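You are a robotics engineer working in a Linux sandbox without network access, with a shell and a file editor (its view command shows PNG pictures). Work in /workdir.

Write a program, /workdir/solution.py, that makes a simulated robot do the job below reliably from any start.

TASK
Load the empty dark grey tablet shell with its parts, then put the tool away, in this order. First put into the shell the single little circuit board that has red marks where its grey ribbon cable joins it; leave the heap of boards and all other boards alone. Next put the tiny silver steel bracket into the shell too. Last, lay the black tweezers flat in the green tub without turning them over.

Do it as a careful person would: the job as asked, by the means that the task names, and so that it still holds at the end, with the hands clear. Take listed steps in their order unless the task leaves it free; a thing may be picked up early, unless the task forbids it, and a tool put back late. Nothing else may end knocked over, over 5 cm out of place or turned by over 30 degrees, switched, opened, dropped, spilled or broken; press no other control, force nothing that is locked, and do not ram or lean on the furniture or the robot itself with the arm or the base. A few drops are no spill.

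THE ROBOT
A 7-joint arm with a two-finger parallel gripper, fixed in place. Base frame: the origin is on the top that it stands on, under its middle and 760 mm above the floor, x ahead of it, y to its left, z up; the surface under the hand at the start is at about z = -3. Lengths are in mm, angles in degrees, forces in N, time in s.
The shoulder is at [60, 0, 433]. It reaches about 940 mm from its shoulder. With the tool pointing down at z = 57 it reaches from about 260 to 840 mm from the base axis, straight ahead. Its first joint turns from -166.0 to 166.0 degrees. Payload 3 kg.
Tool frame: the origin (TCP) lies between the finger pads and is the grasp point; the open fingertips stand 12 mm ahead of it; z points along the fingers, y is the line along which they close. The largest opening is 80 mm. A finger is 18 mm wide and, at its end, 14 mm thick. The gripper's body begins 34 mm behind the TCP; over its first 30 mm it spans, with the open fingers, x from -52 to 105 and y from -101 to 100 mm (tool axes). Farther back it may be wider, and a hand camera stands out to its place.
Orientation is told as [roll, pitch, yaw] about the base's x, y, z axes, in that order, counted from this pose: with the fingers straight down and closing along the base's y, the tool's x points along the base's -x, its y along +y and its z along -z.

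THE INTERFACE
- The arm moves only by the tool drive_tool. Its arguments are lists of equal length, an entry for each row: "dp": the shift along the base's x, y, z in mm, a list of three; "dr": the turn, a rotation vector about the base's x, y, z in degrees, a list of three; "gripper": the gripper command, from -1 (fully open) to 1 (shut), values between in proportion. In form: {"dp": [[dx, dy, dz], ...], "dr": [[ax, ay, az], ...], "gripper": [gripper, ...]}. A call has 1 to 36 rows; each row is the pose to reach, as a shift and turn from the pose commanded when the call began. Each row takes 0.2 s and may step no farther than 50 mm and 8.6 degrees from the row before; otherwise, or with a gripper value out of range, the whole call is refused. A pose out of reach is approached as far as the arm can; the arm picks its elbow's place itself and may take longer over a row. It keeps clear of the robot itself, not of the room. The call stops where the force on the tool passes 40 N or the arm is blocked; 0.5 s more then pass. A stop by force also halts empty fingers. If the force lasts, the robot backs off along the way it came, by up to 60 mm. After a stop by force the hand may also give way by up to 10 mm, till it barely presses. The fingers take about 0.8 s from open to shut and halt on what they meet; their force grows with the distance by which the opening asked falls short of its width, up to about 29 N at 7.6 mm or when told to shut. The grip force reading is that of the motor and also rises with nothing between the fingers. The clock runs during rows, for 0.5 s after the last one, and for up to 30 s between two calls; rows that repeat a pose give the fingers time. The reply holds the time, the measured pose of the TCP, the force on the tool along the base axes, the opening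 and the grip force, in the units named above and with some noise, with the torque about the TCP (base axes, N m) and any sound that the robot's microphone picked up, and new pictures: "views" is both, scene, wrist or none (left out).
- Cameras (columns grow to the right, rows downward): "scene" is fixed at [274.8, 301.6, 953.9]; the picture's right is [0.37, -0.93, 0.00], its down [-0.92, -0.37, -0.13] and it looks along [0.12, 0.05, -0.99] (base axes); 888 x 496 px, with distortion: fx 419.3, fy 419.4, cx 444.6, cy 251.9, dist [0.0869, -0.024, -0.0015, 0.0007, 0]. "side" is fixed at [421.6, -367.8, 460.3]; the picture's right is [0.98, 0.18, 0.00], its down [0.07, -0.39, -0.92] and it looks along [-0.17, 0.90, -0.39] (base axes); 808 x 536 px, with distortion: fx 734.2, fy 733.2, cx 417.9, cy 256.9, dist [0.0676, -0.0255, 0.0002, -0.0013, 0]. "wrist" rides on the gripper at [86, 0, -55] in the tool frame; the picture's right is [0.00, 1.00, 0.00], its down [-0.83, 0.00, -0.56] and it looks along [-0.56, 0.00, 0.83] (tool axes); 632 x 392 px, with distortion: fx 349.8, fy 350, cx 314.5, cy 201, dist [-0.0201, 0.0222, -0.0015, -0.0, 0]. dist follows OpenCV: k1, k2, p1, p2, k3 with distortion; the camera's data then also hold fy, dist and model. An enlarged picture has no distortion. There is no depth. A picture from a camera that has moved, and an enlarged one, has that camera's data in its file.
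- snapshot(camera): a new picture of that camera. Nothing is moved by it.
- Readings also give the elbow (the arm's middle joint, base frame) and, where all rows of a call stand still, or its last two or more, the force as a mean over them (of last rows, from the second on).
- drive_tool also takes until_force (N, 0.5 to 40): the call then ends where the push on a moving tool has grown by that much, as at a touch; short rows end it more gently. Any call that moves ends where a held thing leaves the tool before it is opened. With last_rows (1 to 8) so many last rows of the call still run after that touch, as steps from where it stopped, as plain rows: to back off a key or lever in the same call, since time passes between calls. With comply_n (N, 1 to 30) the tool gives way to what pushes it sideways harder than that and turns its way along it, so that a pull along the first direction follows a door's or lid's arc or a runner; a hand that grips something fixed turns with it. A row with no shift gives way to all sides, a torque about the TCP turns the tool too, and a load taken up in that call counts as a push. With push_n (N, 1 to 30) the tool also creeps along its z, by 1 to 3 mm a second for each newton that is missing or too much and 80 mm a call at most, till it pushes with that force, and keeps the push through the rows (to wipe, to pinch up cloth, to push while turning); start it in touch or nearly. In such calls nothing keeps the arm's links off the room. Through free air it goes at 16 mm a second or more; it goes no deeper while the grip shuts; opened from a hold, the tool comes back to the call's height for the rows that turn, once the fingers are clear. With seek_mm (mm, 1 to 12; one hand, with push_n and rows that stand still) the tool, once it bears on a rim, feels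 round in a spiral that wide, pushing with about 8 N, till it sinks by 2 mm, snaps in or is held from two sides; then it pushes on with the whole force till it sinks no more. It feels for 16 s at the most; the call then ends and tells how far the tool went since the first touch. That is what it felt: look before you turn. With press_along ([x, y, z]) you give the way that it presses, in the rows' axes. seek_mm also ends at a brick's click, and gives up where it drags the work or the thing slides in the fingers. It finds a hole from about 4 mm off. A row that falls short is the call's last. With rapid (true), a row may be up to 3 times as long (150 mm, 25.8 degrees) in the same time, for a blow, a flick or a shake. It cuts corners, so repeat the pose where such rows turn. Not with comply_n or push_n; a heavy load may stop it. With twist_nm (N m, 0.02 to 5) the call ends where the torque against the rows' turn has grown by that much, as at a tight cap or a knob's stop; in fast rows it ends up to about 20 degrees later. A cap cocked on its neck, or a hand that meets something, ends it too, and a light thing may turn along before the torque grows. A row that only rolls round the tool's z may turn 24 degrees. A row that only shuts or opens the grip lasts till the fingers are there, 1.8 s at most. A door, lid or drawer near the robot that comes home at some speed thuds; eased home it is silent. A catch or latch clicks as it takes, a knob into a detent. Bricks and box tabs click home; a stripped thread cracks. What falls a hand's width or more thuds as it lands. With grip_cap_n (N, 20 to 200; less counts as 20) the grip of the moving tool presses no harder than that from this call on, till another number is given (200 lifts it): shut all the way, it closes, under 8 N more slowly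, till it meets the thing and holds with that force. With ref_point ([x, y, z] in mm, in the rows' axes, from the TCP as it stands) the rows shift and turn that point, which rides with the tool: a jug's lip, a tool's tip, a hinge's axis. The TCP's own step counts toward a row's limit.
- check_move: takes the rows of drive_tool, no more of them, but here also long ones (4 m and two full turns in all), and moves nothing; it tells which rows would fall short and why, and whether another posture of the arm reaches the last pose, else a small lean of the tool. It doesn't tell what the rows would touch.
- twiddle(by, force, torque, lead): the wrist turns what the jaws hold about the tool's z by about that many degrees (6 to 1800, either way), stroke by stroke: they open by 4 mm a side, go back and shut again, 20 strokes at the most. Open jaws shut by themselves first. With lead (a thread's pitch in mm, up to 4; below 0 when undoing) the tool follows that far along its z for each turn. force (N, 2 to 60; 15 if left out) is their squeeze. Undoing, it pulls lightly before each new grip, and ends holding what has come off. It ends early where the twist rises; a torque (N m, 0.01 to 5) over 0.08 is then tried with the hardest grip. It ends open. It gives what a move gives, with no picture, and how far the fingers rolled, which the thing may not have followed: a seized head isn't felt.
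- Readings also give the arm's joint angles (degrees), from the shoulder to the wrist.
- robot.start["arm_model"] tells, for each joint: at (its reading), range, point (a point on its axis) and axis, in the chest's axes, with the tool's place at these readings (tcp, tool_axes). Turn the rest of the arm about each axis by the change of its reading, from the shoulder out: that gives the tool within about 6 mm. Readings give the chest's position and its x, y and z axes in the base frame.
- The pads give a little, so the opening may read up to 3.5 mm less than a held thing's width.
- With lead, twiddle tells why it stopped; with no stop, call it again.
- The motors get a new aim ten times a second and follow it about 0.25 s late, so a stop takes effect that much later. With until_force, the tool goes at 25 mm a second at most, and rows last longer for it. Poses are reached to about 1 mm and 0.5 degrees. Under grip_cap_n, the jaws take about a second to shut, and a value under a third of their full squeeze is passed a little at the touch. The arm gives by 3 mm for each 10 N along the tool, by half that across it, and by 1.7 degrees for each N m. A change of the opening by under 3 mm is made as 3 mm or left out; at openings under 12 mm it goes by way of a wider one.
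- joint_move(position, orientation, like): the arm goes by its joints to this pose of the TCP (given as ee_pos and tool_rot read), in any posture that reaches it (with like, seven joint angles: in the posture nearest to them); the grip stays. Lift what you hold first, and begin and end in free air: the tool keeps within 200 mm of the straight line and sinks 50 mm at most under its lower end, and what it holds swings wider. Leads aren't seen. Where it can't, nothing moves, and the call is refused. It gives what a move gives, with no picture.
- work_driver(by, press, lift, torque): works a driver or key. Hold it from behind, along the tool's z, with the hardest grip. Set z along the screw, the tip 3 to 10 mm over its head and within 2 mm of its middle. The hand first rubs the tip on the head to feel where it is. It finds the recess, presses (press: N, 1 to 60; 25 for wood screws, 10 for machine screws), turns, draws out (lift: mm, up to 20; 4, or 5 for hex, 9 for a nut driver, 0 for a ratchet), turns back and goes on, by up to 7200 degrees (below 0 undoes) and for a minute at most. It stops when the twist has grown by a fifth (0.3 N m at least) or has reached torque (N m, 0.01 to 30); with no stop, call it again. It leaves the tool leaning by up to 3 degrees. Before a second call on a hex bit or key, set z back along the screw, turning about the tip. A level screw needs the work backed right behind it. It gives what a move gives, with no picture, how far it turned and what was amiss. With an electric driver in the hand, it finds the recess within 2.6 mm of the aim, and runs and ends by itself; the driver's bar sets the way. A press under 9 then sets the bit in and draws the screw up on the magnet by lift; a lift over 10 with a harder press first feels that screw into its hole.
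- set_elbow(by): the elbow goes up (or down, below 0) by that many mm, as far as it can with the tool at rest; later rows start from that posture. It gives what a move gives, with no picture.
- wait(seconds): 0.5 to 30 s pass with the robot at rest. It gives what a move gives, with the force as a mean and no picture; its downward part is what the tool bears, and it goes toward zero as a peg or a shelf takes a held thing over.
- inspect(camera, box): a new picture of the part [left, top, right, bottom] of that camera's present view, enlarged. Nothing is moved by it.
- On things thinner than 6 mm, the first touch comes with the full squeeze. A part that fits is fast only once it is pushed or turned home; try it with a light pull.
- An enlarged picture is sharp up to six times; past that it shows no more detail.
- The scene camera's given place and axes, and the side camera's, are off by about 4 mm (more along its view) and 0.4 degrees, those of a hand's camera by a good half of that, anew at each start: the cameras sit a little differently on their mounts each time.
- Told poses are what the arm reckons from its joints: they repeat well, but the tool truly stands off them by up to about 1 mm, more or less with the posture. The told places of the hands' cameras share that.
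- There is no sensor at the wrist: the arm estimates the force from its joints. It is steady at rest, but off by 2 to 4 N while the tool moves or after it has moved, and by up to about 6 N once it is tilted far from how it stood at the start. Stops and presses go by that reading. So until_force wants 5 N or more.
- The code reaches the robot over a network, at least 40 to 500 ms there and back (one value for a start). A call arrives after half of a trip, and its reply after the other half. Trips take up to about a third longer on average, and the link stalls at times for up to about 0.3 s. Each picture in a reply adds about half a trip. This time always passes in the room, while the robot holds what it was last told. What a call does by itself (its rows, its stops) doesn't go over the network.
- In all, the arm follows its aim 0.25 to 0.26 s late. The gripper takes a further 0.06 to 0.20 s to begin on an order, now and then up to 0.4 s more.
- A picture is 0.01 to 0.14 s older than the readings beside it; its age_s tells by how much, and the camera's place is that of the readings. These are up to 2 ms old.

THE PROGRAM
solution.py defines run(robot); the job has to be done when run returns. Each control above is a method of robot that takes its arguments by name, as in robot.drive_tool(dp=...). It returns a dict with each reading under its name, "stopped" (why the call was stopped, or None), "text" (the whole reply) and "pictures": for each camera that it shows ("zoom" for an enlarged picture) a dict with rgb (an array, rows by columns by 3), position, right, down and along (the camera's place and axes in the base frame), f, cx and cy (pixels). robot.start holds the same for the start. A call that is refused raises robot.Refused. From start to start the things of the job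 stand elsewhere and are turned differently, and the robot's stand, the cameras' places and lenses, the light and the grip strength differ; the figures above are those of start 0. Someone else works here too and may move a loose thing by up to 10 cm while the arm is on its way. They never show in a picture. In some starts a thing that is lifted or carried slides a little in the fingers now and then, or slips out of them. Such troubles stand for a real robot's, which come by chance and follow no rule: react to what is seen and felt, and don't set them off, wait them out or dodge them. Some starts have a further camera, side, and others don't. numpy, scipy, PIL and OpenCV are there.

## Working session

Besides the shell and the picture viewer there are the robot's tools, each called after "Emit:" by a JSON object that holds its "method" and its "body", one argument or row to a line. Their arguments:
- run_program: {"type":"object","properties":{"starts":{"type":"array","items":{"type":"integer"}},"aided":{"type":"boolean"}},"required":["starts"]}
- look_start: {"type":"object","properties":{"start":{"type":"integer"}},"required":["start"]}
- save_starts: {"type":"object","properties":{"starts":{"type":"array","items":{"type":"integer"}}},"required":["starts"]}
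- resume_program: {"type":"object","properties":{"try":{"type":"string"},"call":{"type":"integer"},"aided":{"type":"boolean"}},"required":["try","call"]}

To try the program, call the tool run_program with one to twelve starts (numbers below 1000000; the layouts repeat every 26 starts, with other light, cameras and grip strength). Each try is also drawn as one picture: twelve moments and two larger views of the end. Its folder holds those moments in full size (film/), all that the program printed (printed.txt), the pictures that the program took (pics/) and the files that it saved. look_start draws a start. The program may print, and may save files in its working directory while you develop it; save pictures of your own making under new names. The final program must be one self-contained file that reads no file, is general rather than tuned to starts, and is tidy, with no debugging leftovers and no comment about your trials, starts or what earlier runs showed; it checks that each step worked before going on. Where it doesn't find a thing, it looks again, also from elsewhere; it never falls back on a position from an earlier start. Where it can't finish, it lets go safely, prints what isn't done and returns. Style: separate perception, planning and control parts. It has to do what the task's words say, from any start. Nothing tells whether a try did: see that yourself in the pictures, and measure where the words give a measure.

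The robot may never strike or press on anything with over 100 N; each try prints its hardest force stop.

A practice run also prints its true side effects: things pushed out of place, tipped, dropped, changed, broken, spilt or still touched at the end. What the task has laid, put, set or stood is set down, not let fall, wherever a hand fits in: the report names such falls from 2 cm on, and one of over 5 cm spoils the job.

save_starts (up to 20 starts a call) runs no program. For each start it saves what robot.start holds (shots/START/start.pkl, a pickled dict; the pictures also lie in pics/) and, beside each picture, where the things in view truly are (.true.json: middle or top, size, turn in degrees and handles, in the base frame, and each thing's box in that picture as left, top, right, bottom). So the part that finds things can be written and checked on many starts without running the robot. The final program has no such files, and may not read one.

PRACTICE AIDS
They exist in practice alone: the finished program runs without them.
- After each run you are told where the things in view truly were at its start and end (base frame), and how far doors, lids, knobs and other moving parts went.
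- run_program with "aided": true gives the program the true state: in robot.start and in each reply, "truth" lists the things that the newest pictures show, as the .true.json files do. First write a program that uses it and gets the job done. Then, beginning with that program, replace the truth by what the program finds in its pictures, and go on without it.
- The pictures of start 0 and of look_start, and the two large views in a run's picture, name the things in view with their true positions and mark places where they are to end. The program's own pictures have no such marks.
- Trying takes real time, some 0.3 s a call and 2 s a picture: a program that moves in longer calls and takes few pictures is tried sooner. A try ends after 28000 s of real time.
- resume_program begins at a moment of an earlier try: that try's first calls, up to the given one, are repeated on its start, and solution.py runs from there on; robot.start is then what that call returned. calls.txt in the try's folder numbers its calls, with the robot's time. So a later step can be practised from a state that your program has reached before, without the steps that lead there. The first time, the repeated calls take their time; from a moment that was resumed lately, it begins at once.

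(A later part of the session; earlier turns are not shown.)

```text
truly, at the start (base frame, mm): returned board middle [-20.0, -780.0, 34.0], turned 90.0 degrees; tablet shell middle [203.0, -820.0, 5.0], turned -103.0 degrees; steel bracket middle [35.0, -780.0, 34.0], turned -90.0 degrees; tweezers middle [79.0, -708.0, 4.0], turned -97.0 degrees; green pass tub inside top [200.0, -620.0, 2.0], turned -90.0 degrees; screw shaker middle [-10.0, -415.0, 15.0], turned -70.0 degrees; emergency stop middle [231.0, -335.0, 86.0], slid to 0.0 (shut 0.0, open 6.0); belt stop button middle [225.0, -253.0, 62.0], slid to -0.0 (shut 0.0, open 4.0); belt start button middle [225.0, -203.0, 62.0], slid to -0.0 (shut 0.0, open 4.0); belt speed dial middle [289.0, -265.0, 65.0], turned to 0.0 degrees (shut 0.0, open 90.0); ribbon cable middle [-20.0, -669.0, 21.0], turned to 8.2 degrees (shut 0.0, open 120.0); green pass tub middle [200.0, -620.0, 18.0], turned -90.0 degrees; belt mains switch middle [289.0, -203.0, 65.0], turned to 90.0 degrees (shut 0.0, open 90.0); tweezer leg middle [77.0, -706.0, 4.0], turned to -0.0 degrees (shut 0.0, open 3.0); ribbon cable middle [-20.0, -734.0, 31.0], turned to 4.4 degrees (shut 0.0, open 120.0); test button middle [217.0, -65.0, 57.0], slid to -0.0 (shut 0.0, open 4.0)
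truly, at the end (base frame, mm): returned board middle [173.0, -793.0, 5.0], turned -43.0 degrees; tablet shell middle [203.0, -820.0, 5.0], turned -103.0 degrees; steel bracket middle [236.0, -791.0, 5.0], turned -12.0 degrees; tweezers middle [198.0, -617.0, 6.0], turned 0.0 degrees; green pass tub inside top [200.0, -620.0, 2.0], turned -90.0 degrees; ribbon cable middle [206.0, -825.0, 4.0], turned to 0.6 degrees (shut 0.0, open 120.0); foam sheet middle [271.0, -833.0, 0.0], its own corners [[118.0, -736.0, 1.0], [139.0, -923.0, 1.0], [424.0, -929.0, -2.0], [403.0, -742.0, -2.0]], 100% lying open; ribbon cable middle [254.0, -870.0, 5.0], turned to -2.5 degrees (shut 0.0, open 120.0); green pass tub middle [200.0, -620.0, 18.0], turned -90.0 degrees; tweezer leg middle [197.0, -620.0, 6.0], turned to -0.0 degrees (shut 0.0, open 3.0); strap snap middle [102.0, -931.0, 11.0], turned 134.0 degrees; wrist strap middle [128.0, -959.0, 11.0], its own corners [[105.0, -936.0, 1.0], [107.0, -934.0, 1.0], [107.0, -934.0, 22.0], [105.0, -937.0, 22.0]], 17% lying open; sponge middle [0.0, -780.0, 16.0]; charging board middle [219.0, -1033.0, 1.0], turned -128.0 degrees; charging board middle [178.0, -1043.0, 2.0], turned -145.0 degrees; charging board middle [223.0, -1055.0, 13.0], turned -142.0 degrees
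truly, parts that move: emergency stop slides from 0 (shut) to 6 (open) mm: 0 at the start, 0 to 0 on the way, 0 at the end; belt stop button slides from 0 (shut) to 4 (open) mm: -0 at the start, -0 to -0 on the way, -0 at the end; belt start button slides from 0 (shut) to 4 (open) mm: -0 at the start, -0 to -0 on the way, -0 at the end; belt speed dial turns from 0 (shut) to 90 (open) degrees: 0 at the start, 0 to 0 on the way, 0 at the end; ribbon cable turns from 0 (shut) to 120 (open) degrees: 8.2 at the start, 8.2 to 9.2 on the way, 9.2 at the end; belt mains switch turns from 0 (shut) to 90 (open) degrees: 90 at the start, 90 to 90 on the way, 90 at the end; tweezer leg turns from 0 (shut) to 3 (open) degrees: -0 at the start, -0 to 2.8 on the way, -0 at the end; ribbon cable turns from 0 (shut) to 120 (open) degrees: 4.4 at the start, 4.3 to 4.4 on the way, 4.3 at the end
Done: board into the shell.
Done: bracket into the shell.
Done: tweezers into the tub.

start 780171: the program ran to its end; ended at 222 s after 91 calls; force stops 0; side effects: none; picture: runs/065_start780171/film.png
truly, at the start (base frame, mm): returned board middle [270.0, 720.0, 34.0], turned 0.0 degrees; tablet shell middle [256.0, 495.0, 5.0], turned 19.0 degrees; steel bracket middle [246.0, 702.0, 34.0], turned -90.0 degrees; tweezers middle [632.0, 568.0, 4.0], turned 8.0 degrees; green pass tub inside top [430.0, 500.0, 2.0], turned -180.0 degrees; ribbon cable middle [726.0, 177.0, 3.0], turned to -0.6 degrees (shut 0.0, open 120.0); ribbon cable middle [726.0, 223.0, 3.0], turned to -0.6 degrees (shut 0.0, open 120.0); blue test tub middle [775.0, 200.0, 18.0], turned -90.0 degrees; green pass tub middle [430.0, 500.0, 18.0], turned -180.0 degrees; dust brush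 middle [760.0, 10.0, 17.0], turned -172.0 degrees; ribbon cable middle [792.0, 177.0, 3.0], turned to 0.6 degrees (shut 0.0, open 120.0); ribbon cable middle [792.0, 223.0, 3.0], turned to 0.6 degrees (shut 0.0, open 120.0); emergency stop middle [715.0, 469.0, 86.0], slid to 0.0 (shut 0.0, open 6.0); foam sheet middle [217.0, 429.0, 0.0], its own corners [[314.0, 582.0, 1.0], [127.0, 561.0, 1.0], [121.0, 276.0, -2.0], [308.0, 297.0, -2.0]], 100% lying open
truly, at the end (base frame, mm): returned board middle [242.0, 535.0, 5.0], turned -51.0 degrees; tablet shell middle [256.0, 495.0, 5.0], turned 19.0 degrees; steel bracket middle [244.0, 461.0, 5.0], turned -70.0 degrees; tweezers middle [430.0, 497.0, 6.0], turned -90.0 degrees; green pass tub inside top [430.0, 500.0, 2.0], turned 180.0 degrees; foam sheet middle [217.0, 429.0, 0.0], its own corners [[314.0, 582.0, 1.0], [127.0, 561.0, 1.0], [121.0, 276.0, -2.0], [308.0, 297.0, -2.0]], 100% lying open; ribbon cable middle [271.0, 499.0, 4.0], turned to 0.6 degrees (shut 0.0, open 120.0); ribbon cable middle [313.0, 448.0, 4.0], turned to -0.6 degrees (shut 0.0, open 120.0); wrist strap middle [91.0, 572.0, 11.0], its own corners [[114.0, 595.0, 1.0], [116.0, 593.0, 1.0], [116.0, 593.0, 22.0], [113.0, 595.0, 22.0]], 17% lying open; strap snap middle [119.0, 598.0, 11.0], turned 44.0 degrees; green pass tub middle [430.0, 500.0, 18.0], turned 180.0 degrees; tweezer leg middle [427.0, 498.0, 6.0], turned to -0.0 degrees (shut 0.0, open 3.0); charging board middle [17.0, 481.0, 1.0], turned 142.0 degrees; charging board middle [-5.0, 477.0, 13.0], turned 128.0 degrees; charging board middle [7.0, 522.0, 2.0], turned 125.0 degrees; charging board middle [-4.0, 493.0, 5.0], turned 132.0 degrees
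truly, parts that move: ribbon cable turns from 0 (shut) to 120 (open) degrees: -0.6 at the start, -0.6 to -0.6 on the way, -0.6 at the end; ribbon cable turns from 0 (shut) to 120 (open) degrees: -0.6 at the start, -0.6 to -0.6 on the way, -0.6 at the end; ribbon cable turns from 0 (shut) to 120 (open) degrees: 0.6 at the start, 0.6 to 0.6 on the way, 0.6 at the end; ribbon cable turns from 0 (shut) to 120 (open) degrees: 0.6 at the start, 0.6 to 0.6 on the way, 0.6 at the end; emergency stop slides from 0 (shut) to 6 (open) mm: 0 at the start, 0 to 0 on the way, 0 at the end; ribbon cable turns from 0 (shut) to 120 (open) degrees: 4.4 at the start, 3.8 to 4.4 on the way, 4.2 at the end; ribbon cable turns from 0 (shut) to 120 (open) degrees: 8.2 at the start, 8.2 to 9.3 on the way, 9.3 at the end; ribbon cable turns from 0 (shut) to 120 (open) degrees: -8.6 at the start, -8.6 to -8.6 on the way, -8.6 at the end
Done: board into the shell.
Done: bracket into the shell.
Done: tweezers into the tub.

start 780204: the program ran to its end; ended at 211 s after 89 calls; force stops 0; side effects: none; picture: runs/065_start780204/film.png
truly, at the start (base frame, mm): returned board middle [270.0, 720.0, 34.0], turned 0.0 degrees; tablet shell middle [272.0, 493.0, 5.0], turned 169.0 degrees; steel bracket middle [256.0, 679.0, 34.0], turned 72.0 degrees; tweezers middle [615.0, 543.0, 4.0], turned -145.0 degrees; green pass tub inside top [430.0, 500.0, 2.0], turned 180.0 degrees; foam sheet middle [218.0, 429.0, 0.0], its own corners [[314.0, 581.0, 1.0], [127.0, 561.0, 1.0], [121.0, 276.0, -2.0], [308.0, 297.0, -2.0]], 100% lying open; green pass tub middle [430.0, 500.0, 18.0], turned 180.0 degrees; wrist strap middle [92.0, 571.0, 11.0], its own corners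 [[114.0, 595.0, 1.0], [117.0, 593.0, 1.0], [116.0, 592.0, 22.0], [114.0, 595.0, 22.0]], 17% lying open; strap snap middle [119.0, 598.0, 11.0], turned 44.0 degrees; charging board middle [17.0, 481.0, 1.0], turned 142.0 degrees; charging board middle [-5.0, 477.0, 13.0], turned 128.0 degrees; charging board middle [-14.0, 451.0, 3.0], turned 126.0 degrees; charging board middle [-3.0, 493.0, 5.0], turned 132.0 degrees; sponge middle [270.0, 700.0, 16.0]; charging board middle [7.0, 522.0, 2.0], turned 125.0 degrees; charging board middle [-20.0, 506.0, 19.0], turned 126.0 degrees
truly, at the end (base frame, mm): returned board middle [246.0, 468.0, 5.0], turned 48.0 degrees; tablet shell middle [272.0, 493.0, 5.0], turned 169.0 degrees; steel bracket middle [258.0, 529.0, 5.0], turned 51.0 degrees; tweezers middle [430.0, 501.0, 6.0], turned -90.0 degrees; green pass tub inside top [430.0, 500.0, 2.0], turned 180.0 degrees; ribbon cable middle [277.0, 502.0, 4.0], turned to 0.6 degrees (shut 0.0, open 120.0); ribbon cable middle [321.0, 552.0, 5.0], turned to -3.8 degrees (shut 0.0, open 120.0); foam sheet middle [218.0, 429.0, 0.0], its own corners [[314.0, 581.0, 1.0], [127.0, 561.0, 1.0], [121.0, 276.0, -2.0], [308.0, 297.0, -2.0]], 100% lying open; strap snap middle [119.0, 598.0, 11.0], turned 44.0 degrees; green pass tub middle [430.0, 500.0, 18.0], turned 180.0 degrees; tweezer leg middle [427.0, 502.0, 6.0], turned to -0.0 degrees (shut 0.0, open 3.0); wrist strap middle [92.0, 571.0, 11.0], its own corners [[114.0, 595.0, 1.0], [117.0, 593.0, 1.0], [116.0, 592.0, 22.0], [114.0, 595.0, 22.0]], 17% lying open; sponge middle [270.0, 700.0, 16.0]; earth cord middle [103.0, 692.0, 2.0]; charging board middle [17.0, 481.0, 1.0], turned 142.0 degrees; charging board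 middle [7.0, 522.0, 2.0], turned 125.0 degrees
truly, parts that move: ribbon cable turns from 0 (shut) to 120 (open) degrees: 4.4 at the start, 3.7 to 4.4 on the way, 3.7 at the end; ribbon cable turns from 0 (shut) to 120 (open) degrees: 8.1 at the start, 8.1 to 9.2 on the way, 9.2 at the end; ribbon cable turns from 0 (shut) to 120 (open) degrees: -8.6 at the start, -8.6 to -8.6 on the way, -8.6 at the end; ribbon cable turns from 0 (shut) to 120 (open) degrees: -0.2 at the start, -0.2 to -0.2 on the way, -0.2 at the end; ribbon cable turns from 0 (shut) to 120 (open) degrees: 3.4 at the start, 3.4 to 3.4 on the way, 3.4 at the end; ribbon cable turns from 0 (shut) to 120 (open) degrees: 13.9 at the start, 13.9 to 13.9 on the way, 13.9 at the end; ribbon cable turns from 0 (shut) to 120 (open) degrees: 5.7 at the start, 5.7 to 5.7 on the way, 5.7 at the end; ribbon cable turns from 0 (shut) to 120 (open) degrees: 24.2 at the start, 24.2 to 24.2 on the way, 24.2 at the end
Done: board into the shell.
Done: bracket into the shell.
Done: tweezers into the tub.

start 780217: the program ran to its end; ended at 187 s after 86 calls; force stops 0; side effects: none; picture: runs/065_start780217/film.png
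truly, at the start (base frame, mm): returned board middle [270.0, 720.0, 34.0], turned 0.0 degrees; tablet shell middle [273.0, 498.0, 5.0], turned 17.0 degrees; steel bracket middle [270.0, 665.0, 34.0], turned 180.0 degrees; tweezers middle [464.0, 695.0, 4.0], turned 111.0 degrees; green pass tub inside top [430.0, 500.0, 2.0], turned 180.0 degrees; foam sheet middle [218.0, 429.0, 0.0], its own corners [[314.0, 581.0, 1.0], [127.0, 561.0, 1.0], [121.0, 276.0, -2.0], [308.0, 297.0, -2.0]], 100% lying open; green pass tub middle [430.0, 500.0, 18.0], turned 180.0 degrees; wrist strap middle [92.0, 571.0, 11.0], its own corners [[114.0, 595.0, 1.0], [117.0, 593.0, 1.0], [116.0, 592.0, 22.0], [114.0, 595.0, 22.0]], 17% lying open; strap snap middle [119.0, 598.0, 11.0], turned 44.0 degrees; charging board middle [17.0, 481.0, 1.0], turned 142.0 degrees; charging board middle [-5.0, 477.0, 13.0], turned 128.0 degrees; charging board middle [-14.0, 451.0, 3.0], turned 126.0 degrees; charging board middle [-3.0, 493.0, 5.0], turned 132.0 degrees; belt tray middle [-18.0, 233.0, 4.0], turned 180.0 degrees; charging board middle [7.0, 522.0, 2.0], turned 125.0 degrees; charging board middle [-37.0, 423.0, 3.0], turned 112.0 degrees
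truly, at the end (base frame, mm): returned board middle [257.0, 535.0, 5.0], turned -53.0 degrees; tablet shell middle [273.0, 498.0, 5.0], turned 17.0 degrees; steel bracket middle [262.0, 463.0, 5.0], turned 126.0 degrees; tweezers middle [428.0, 499.0, 6.0], turned 90.0 degrees; green pass tub inside top [430.0, 500.0, 2.0], turned 180.0 degrees; ribbon cable middle [323.0, 445.0, 6.0], turned to -4.6 degrees (shut 0.0, open 120.0); ribbon cable middle [284.0, 498.0, 4.0], turned to 0.6 degrees (shut 0.0, open 120.0); foam sheet middle [218.0, 429.0, 0.0], its own corners [[314.0, 581.0, 1.0], [127.0, 561.0, 1.0], [121.0, 276.0, -2.0], [308.0, 297.0, -2.0]], 100% lying open; green pass tub middle [430.0, 500.0, 18.0], turned 180.0 degrees; tweezer leg middle [431.0, 498.0, 6.0], turned to -0.0 degrees (shut 0.0, open 3.0); strap snap middle [119.0, 598.0, 11.0], turned 44.0 degrees; wrist strap middle [92.0, 571.0, 11.0], its own corners [[114.0, 595.0, 1.0], [117.0, 593.0, 1.0], [116.0, 592.0, 22.0], [114.0, 595.0, 22.0]], 17% lying open; sponge middle [270.0, 701.0, 16.0]; charging board middle [17.0, 481.0, 1.0], turned 142.0 degrees; charging board middle [-5.0, 477.0, 13.0], turned 128.0 degrees; charging board middle [7.0, 522.0, 2.0], turned 125.0 degrees
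truly, parts that move: ribbon cable turns from 0 (shut) to 120 (open) degrees: 4.4 at the start, 4.4 to 4.4 on the way, 4.4 at the end; ribbon cable turns from 0 (shut) to 120 (open) degrees: 8.2 at the start, 8.2 to 8.8 on the way, 8.8 at the end; tweezer leg turns from 0 (shut) to 3 (open) degrees: -0 at the start, -0 to 2.8 on the way, -0 at the end; ribbon cable turns from 0 (shut) to 120 (open) degrees: -8.6 at the start, -8.6 to -8.6 on the way, -8.6 at the end; ribbon cable turns from 0 (shut) to 120 (open) degrees: 4.4 at the start, 3.8 to 4.4 on the way, 3.8 at the end; ribbon cable turns from 0 (shut) to 120 (open) degrees: 8.9 at the start, 8.9 to 9 on the way, 9 at the end; ribbon cable turns from 0 (shut) to 120 (open) degrees: 2.2 at the start, 2.2 to 2.2 on the way, 2.2 at the end; ribbon cable turns from 0 (shut) to 120 (open) degrees: 9.4 at the start, 9.4 to 9.4 on the way, 9.4 at the end
Done: board into the shell.
Done: bracket into the shell.
Done: tweezers into the tub.

start 780241: the program ran to its end; ended at 222 s after 91 calls; force stops 0; side effects: none; picture: runs/065_start780241/film.png
truly, at the start (base frame, mm): returned board middle [170.0, 720.0, 34.0], turned 0.0 degrees; tablet shell middle [173.0, 486.0, 5.0], turned -2.0 degrees; steel bracket middle [151.0, 685.0, 34.0], turned -14.0 degrees; tweezers middle [479.0, 513.0, 4.0], turned 162.0 degrees; green pass tub inside top [330.0, 500.0, 2.0], turned -180.0 degrees; emergency stop middle [615.0, 469.0, 86.0], slid to 0.0 (shut 0.0, open 6.0); ribbon cable middle [626.0, 223.0, 3.0], turned to -0.6 degrees (shut 0.0, open 120.0); ribbon cable middle [626.0, 177.0, 3.0], turned to -0.6 degrees (shut 0.0, open 120.0); belt speed dial middle [685.0, 411.0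, 65.0], turned to 0.0 degrees (shut 0.0, open 90.0); tweezer leg middle [482.0, 516.0, 4.0], turned to -0.0 degrees (shut 0.0, open 3.0); blue test tub middle [675.0, 200.0, 18.0], turned -90.0 degrees; green pass tub middle [330.0, 500.0, 18.0], turned -180.0 degrees; ribbon cable middle [692.0, 223.0, 3.0], turned to 0.6 degrees (shut 0.0, open 120.0); ribbon cable middle [692.0, 177.0, 3.0], turned to 0.6 degrees (shut 0.0, open 120.0); belt stop button middle [697.0, 475.0, 62.0], slid to -0.0 (shut 0.0, open 4.0); belt mains switch middle [747.0, 411.0, 65.0], turned to 90.0 degrees (shut 0.0, open 90.0)
truly, at the end (base frame, mm): returned board middle [154.0, 513.0, 5.0], turned -62.0 degrees; tablet shell middle [173.0, 486.0, 5.0], turned -2.0 degrees; steel bracket middle [145.0, 451.0, 5.0], turned -62.0 degrees; tweezers middle [331.0, 501.0, 6.0], turned -90.0 degrees; green pass tub inside top [330.0, 500.0, 2.0], turned 180.0 degrees; foam sheet middle [117.0, 429.0, 0.0], its own corners [[214.0, 582.0, 1.0], [27.0, 561.0, 1.0], [21.0, 276.0, -2.0], [208.0, 297.0, -2.0]], 100% lying open; ribbon cable middle [175.0, 472.0, 4.0], turned to 0.6 degrees (shut 0.0, open 120.0); ribbon cable middle [206.0, 413.0, 4.0], turned to -0.6 degrees (shut 0.0, open 120.0); green pass tub middle [330.0, 500.0, 18.0], turned 180.0 degrees; wrist strap middle [-9.0, 572.0, 11.0], its own corners [[14.0, 595.0, 1.0], [16.0, 593.0, 1.0], [16.0, 593.0, 22.0], [13.0, 595.0, 22.0]], 17% lying open; tweezer leg middle [328.0, 503.0, 6.0], turned to -0.0 degrees (shut 0.0, open 3.0); strap snap middle [19.0, 598.0, 11.0], turned 44.0 degrees; charging board middle [-83.0, 481.0, 1.0], turned 142.0 degrees; charging board middle [-105.0, 477.0, 13.0], turned 128.0 degrees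; charging board middle [-104.0, 493.0, 5.0], turned 132.0 degrees; charging board middle [-93.0, 522.0, 2.0], turned 125.0 degrees
truly, parts that move: emergency stop slides from 0 (shut) to 6 (open) mm: 0 at the start, 0 to 0 on the way, 0 at the end; ribbon cable turns from 0 (shut) to 120 (open) degrees: -0.6 at the start, -0.6 to -0.6 on the way, -0.6 at the end; ribbon cable turns from 0 (shut) to 120 (open) degrees: -0.6 at the start, -0.6 to -0.6 on the way, -0.6 at the end; belt speed dial turns from 0 (shut) to 90 (open) degrees: 0 at the start, 0 to 0 on the way, 0 at the end; tweezer leg turns from 0 (shut) to 3 (open) degrees: -0 at the start, -0 to 2.8 on the way, -0 at the end; ribbon cable turns from 0 (shut) to 120 (open) degrees: 0.6 at the start, 0.6 to 0.6 on the way, 0.6 at the end; ribbon cable turns from 0 (shut) to 120 (open) degrees: 0.6 at the start, 0.6 to 0.6 on the way, 0.6 at the end; belt stop button slides from 0 (shut) to 4 (open) mm: -0 at the start, -0 to -0 on the way, -0 at the end
Done: board into the shell.
Done: bracket into the shell.
Done: tweezers into the tub.

start 780279: the program ran to its end; ended at 270 s after 110 calls; force stops 0; side effects: none; picture: runs/065_start780279/film.png
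truly, at the start (base frame, mm): returned board middle [720.0, 30.0, 34.0], turned -90.0 degrees; tablet shell middle [426.0, 79.0, 6.0], turned 92.0 degrees; steel bracket middle [678.0, 18.0, 34.0], turned -134.0 degrees; tweezers middle [790.0, 70.0, 4.0], turned 91.0 degrees; green pass tub inside top [500.0, -130.0, 2.0], turned 90.0 degrees; emergency stop middle [469.0, -415.0, 86.0], slid to 0.0 (shut 0.0, open 6.0); belt speed dial middle [411.0, -485.0, 65.0], turned to 0.0 degrees (shut 0.0, open 90.0); belt stop button middle [475.0, -497.0, 62.0], slid to -0.0 (shut 0.0, open 4.0); green pass tub middle [500.0, -130.0, 18.0], turned 90.0 degrees; belt mains switch middle [411.0, -547.0, 65.0], turned to 90.0 degrees (shut 0.0, open 90.0); belt start button middle [475.0, -547.0, 62.0], slid to -0.0 (shut 0.0, open 4.0); blue test tub middle [200.0, -475.0, 18.0], turned -180.0 degrees; screw shaker middle [710.0, -335.0, 15.0], turned 110.0 degrees; ribbon cable middle [177.0, -492.0, 3.0], turned to 0.6 degrees (shut 0.0, open 120.0); charging board middle [177.0, -538.0, 4.0], turned 90.0 degrees; ribbon cable middle [720.0, -81.0, 21.0], turned to 8.2 degrees (shut 0.0, open 120.0)
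truly, at the end (base frame, mm): returned board middle [396.0, 100.0, 5.0], turned -29.0 degrees; tablet shell middle [426.0, 79.0, 5.0], turned 92.0 degrees; steel bracket middle [459.0, 111.0, 5.0], turned 171.0 degrees; tweezers middle [499.0, -129.0, 6.0], turned 0.0 degrees; green pass tub inside top [500.0, -130.0, 2.0], turned 90.0 degrees; ribbon cable middle [436.0, 78.0, 4.0], turned to 0.6 degrees (shut 0.0, open 120.0); foam sheet middle [429.0, 83.0, 0.0], its own corners [[582.0, -14.0, 1.0], [561.0, 173.0, 1.0], [276.0, 179.0, -2.0], [297.0, -8.0, -2.0]], 100% lying open; ribbon cable middle [494.0, 47.0, 5.0], turned to -3.9 degrees (shut 0.0, open 120.0); wrist strap middle [572.0, 209.0, 11.0], its own corners [[595.0, 186.0, 1.0], [593.0, 184.0, 1.0], [593.0, 184.0, 22.0], [595.0, 187.0, 22.0]], 17% lying open; strap snap middle [598.0, 181.0, 11.0], turned -46.0 degrees; charging board middle [481.0, 283.0, 1.0], turned 52.0 degrees; charging board middle [477.0, 305.0, 13.0], turned 38.0 degrees; charging board middle [493.0, 304.0, 5.0], turned 42.0 degrees; charging board middle [522.0, 293.0, 2.0], turned 35.0 degrees; charging board middle [506.0, 320.0, 19.0], turned 36.0 degrees; charging board middle [451.0, 314.0, 3.0], turned 36.0 degrees
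truly, parts that move: emergency stop slides from 0 (shut) to 6 (open) mm: 0 at the start, 0 to 0 on the way, 0 at the end; belt speed dial turns from 0 (shut) to 90 (open) degrees: 0 at the start, 0 to 0 on the way, 0 at the end; belt stop button slides from 0 (shut) to 4 (open) mm: -0 at the start, -0 to -0 on the way, -0 at the end; belt mains switch turns from 0 (shut) to 90 (open) degrees: 90 at the start, 90 to 90 on the way, 90 at the end; belt start button slides from 0 (shut) to 4 (open) mm: -0 at the start, -0 to -0 on the way, -0 at the end; ribbon cable turns from 0 (shut) to 120 (open) degrees: 0.6 at the start, 0.6 to 0.6 on the way, 0.6 at the end; ribbon cable turns from 0 (shut) to 120 (open) degrees: 8.2 at the start, 8.2 to 9.2 on the way, 9.2 at the end; ribbon cable turns from 0 (shut) to 120 (open) degrees: 4.4 at the start, 4.3 to 4.7 on the way, 4.3 at the end
Done: board into the shell.
Done: bracket into the shell.
Done: tweezers into the tub.
```

View /workdir/runs/065_start780046/film.png

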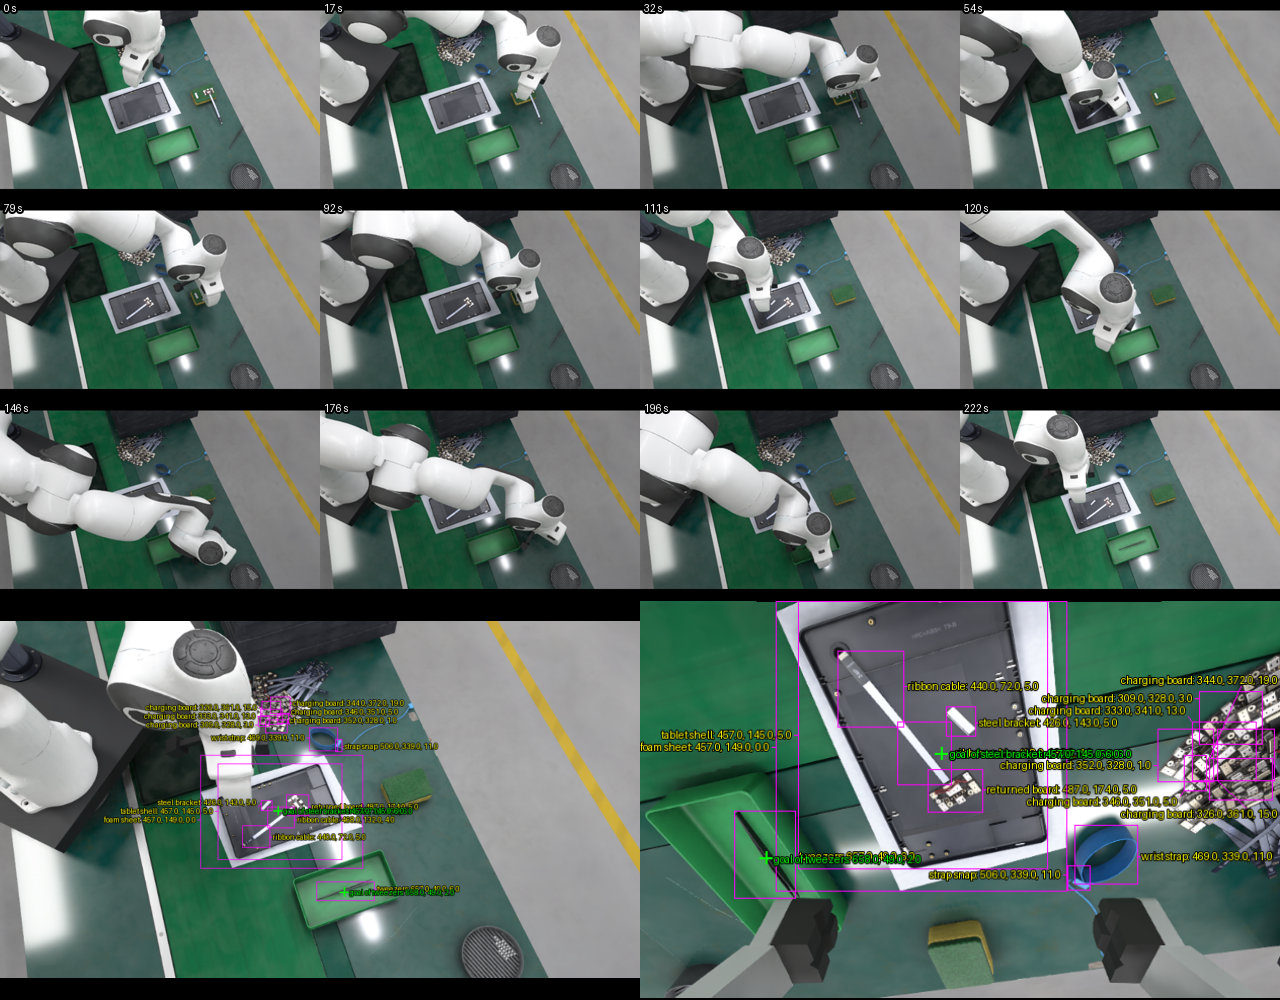

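```bash
cd /workdir && cmp solution.py runs/065_start780279/solution.py && echo same; grep -n "open(\|pickle\|truth\|imwrite\|\.save(\|import " solution.py; grep -n "print(" solution.py; grep -c "^def run" solution.py; grep -niE "#.*(trial|start [0-9]|earlier run|debug)" solution.py
```

```text
same
6:import contextlib
7:import itertools
8:from dataclasses import dataclass, replace
9:from functools import cached_property
10:from typing import Callable
12:import cv2
13:import numpy as np
14:from scipy import ndimage, optimize
15:from scipy.spatial.transform import Rotation
1616:                print(f"Another attempt for the {kind}: {mishap}")
1641:        print(f"Stopping: {trouble}.")
1644:        print("The tweezers have fallen onto their side.")
1647:        print(f"{'Done' if (kind, home) in done else 'NOT DONE'}: {kind} into the {home}.")
1
```

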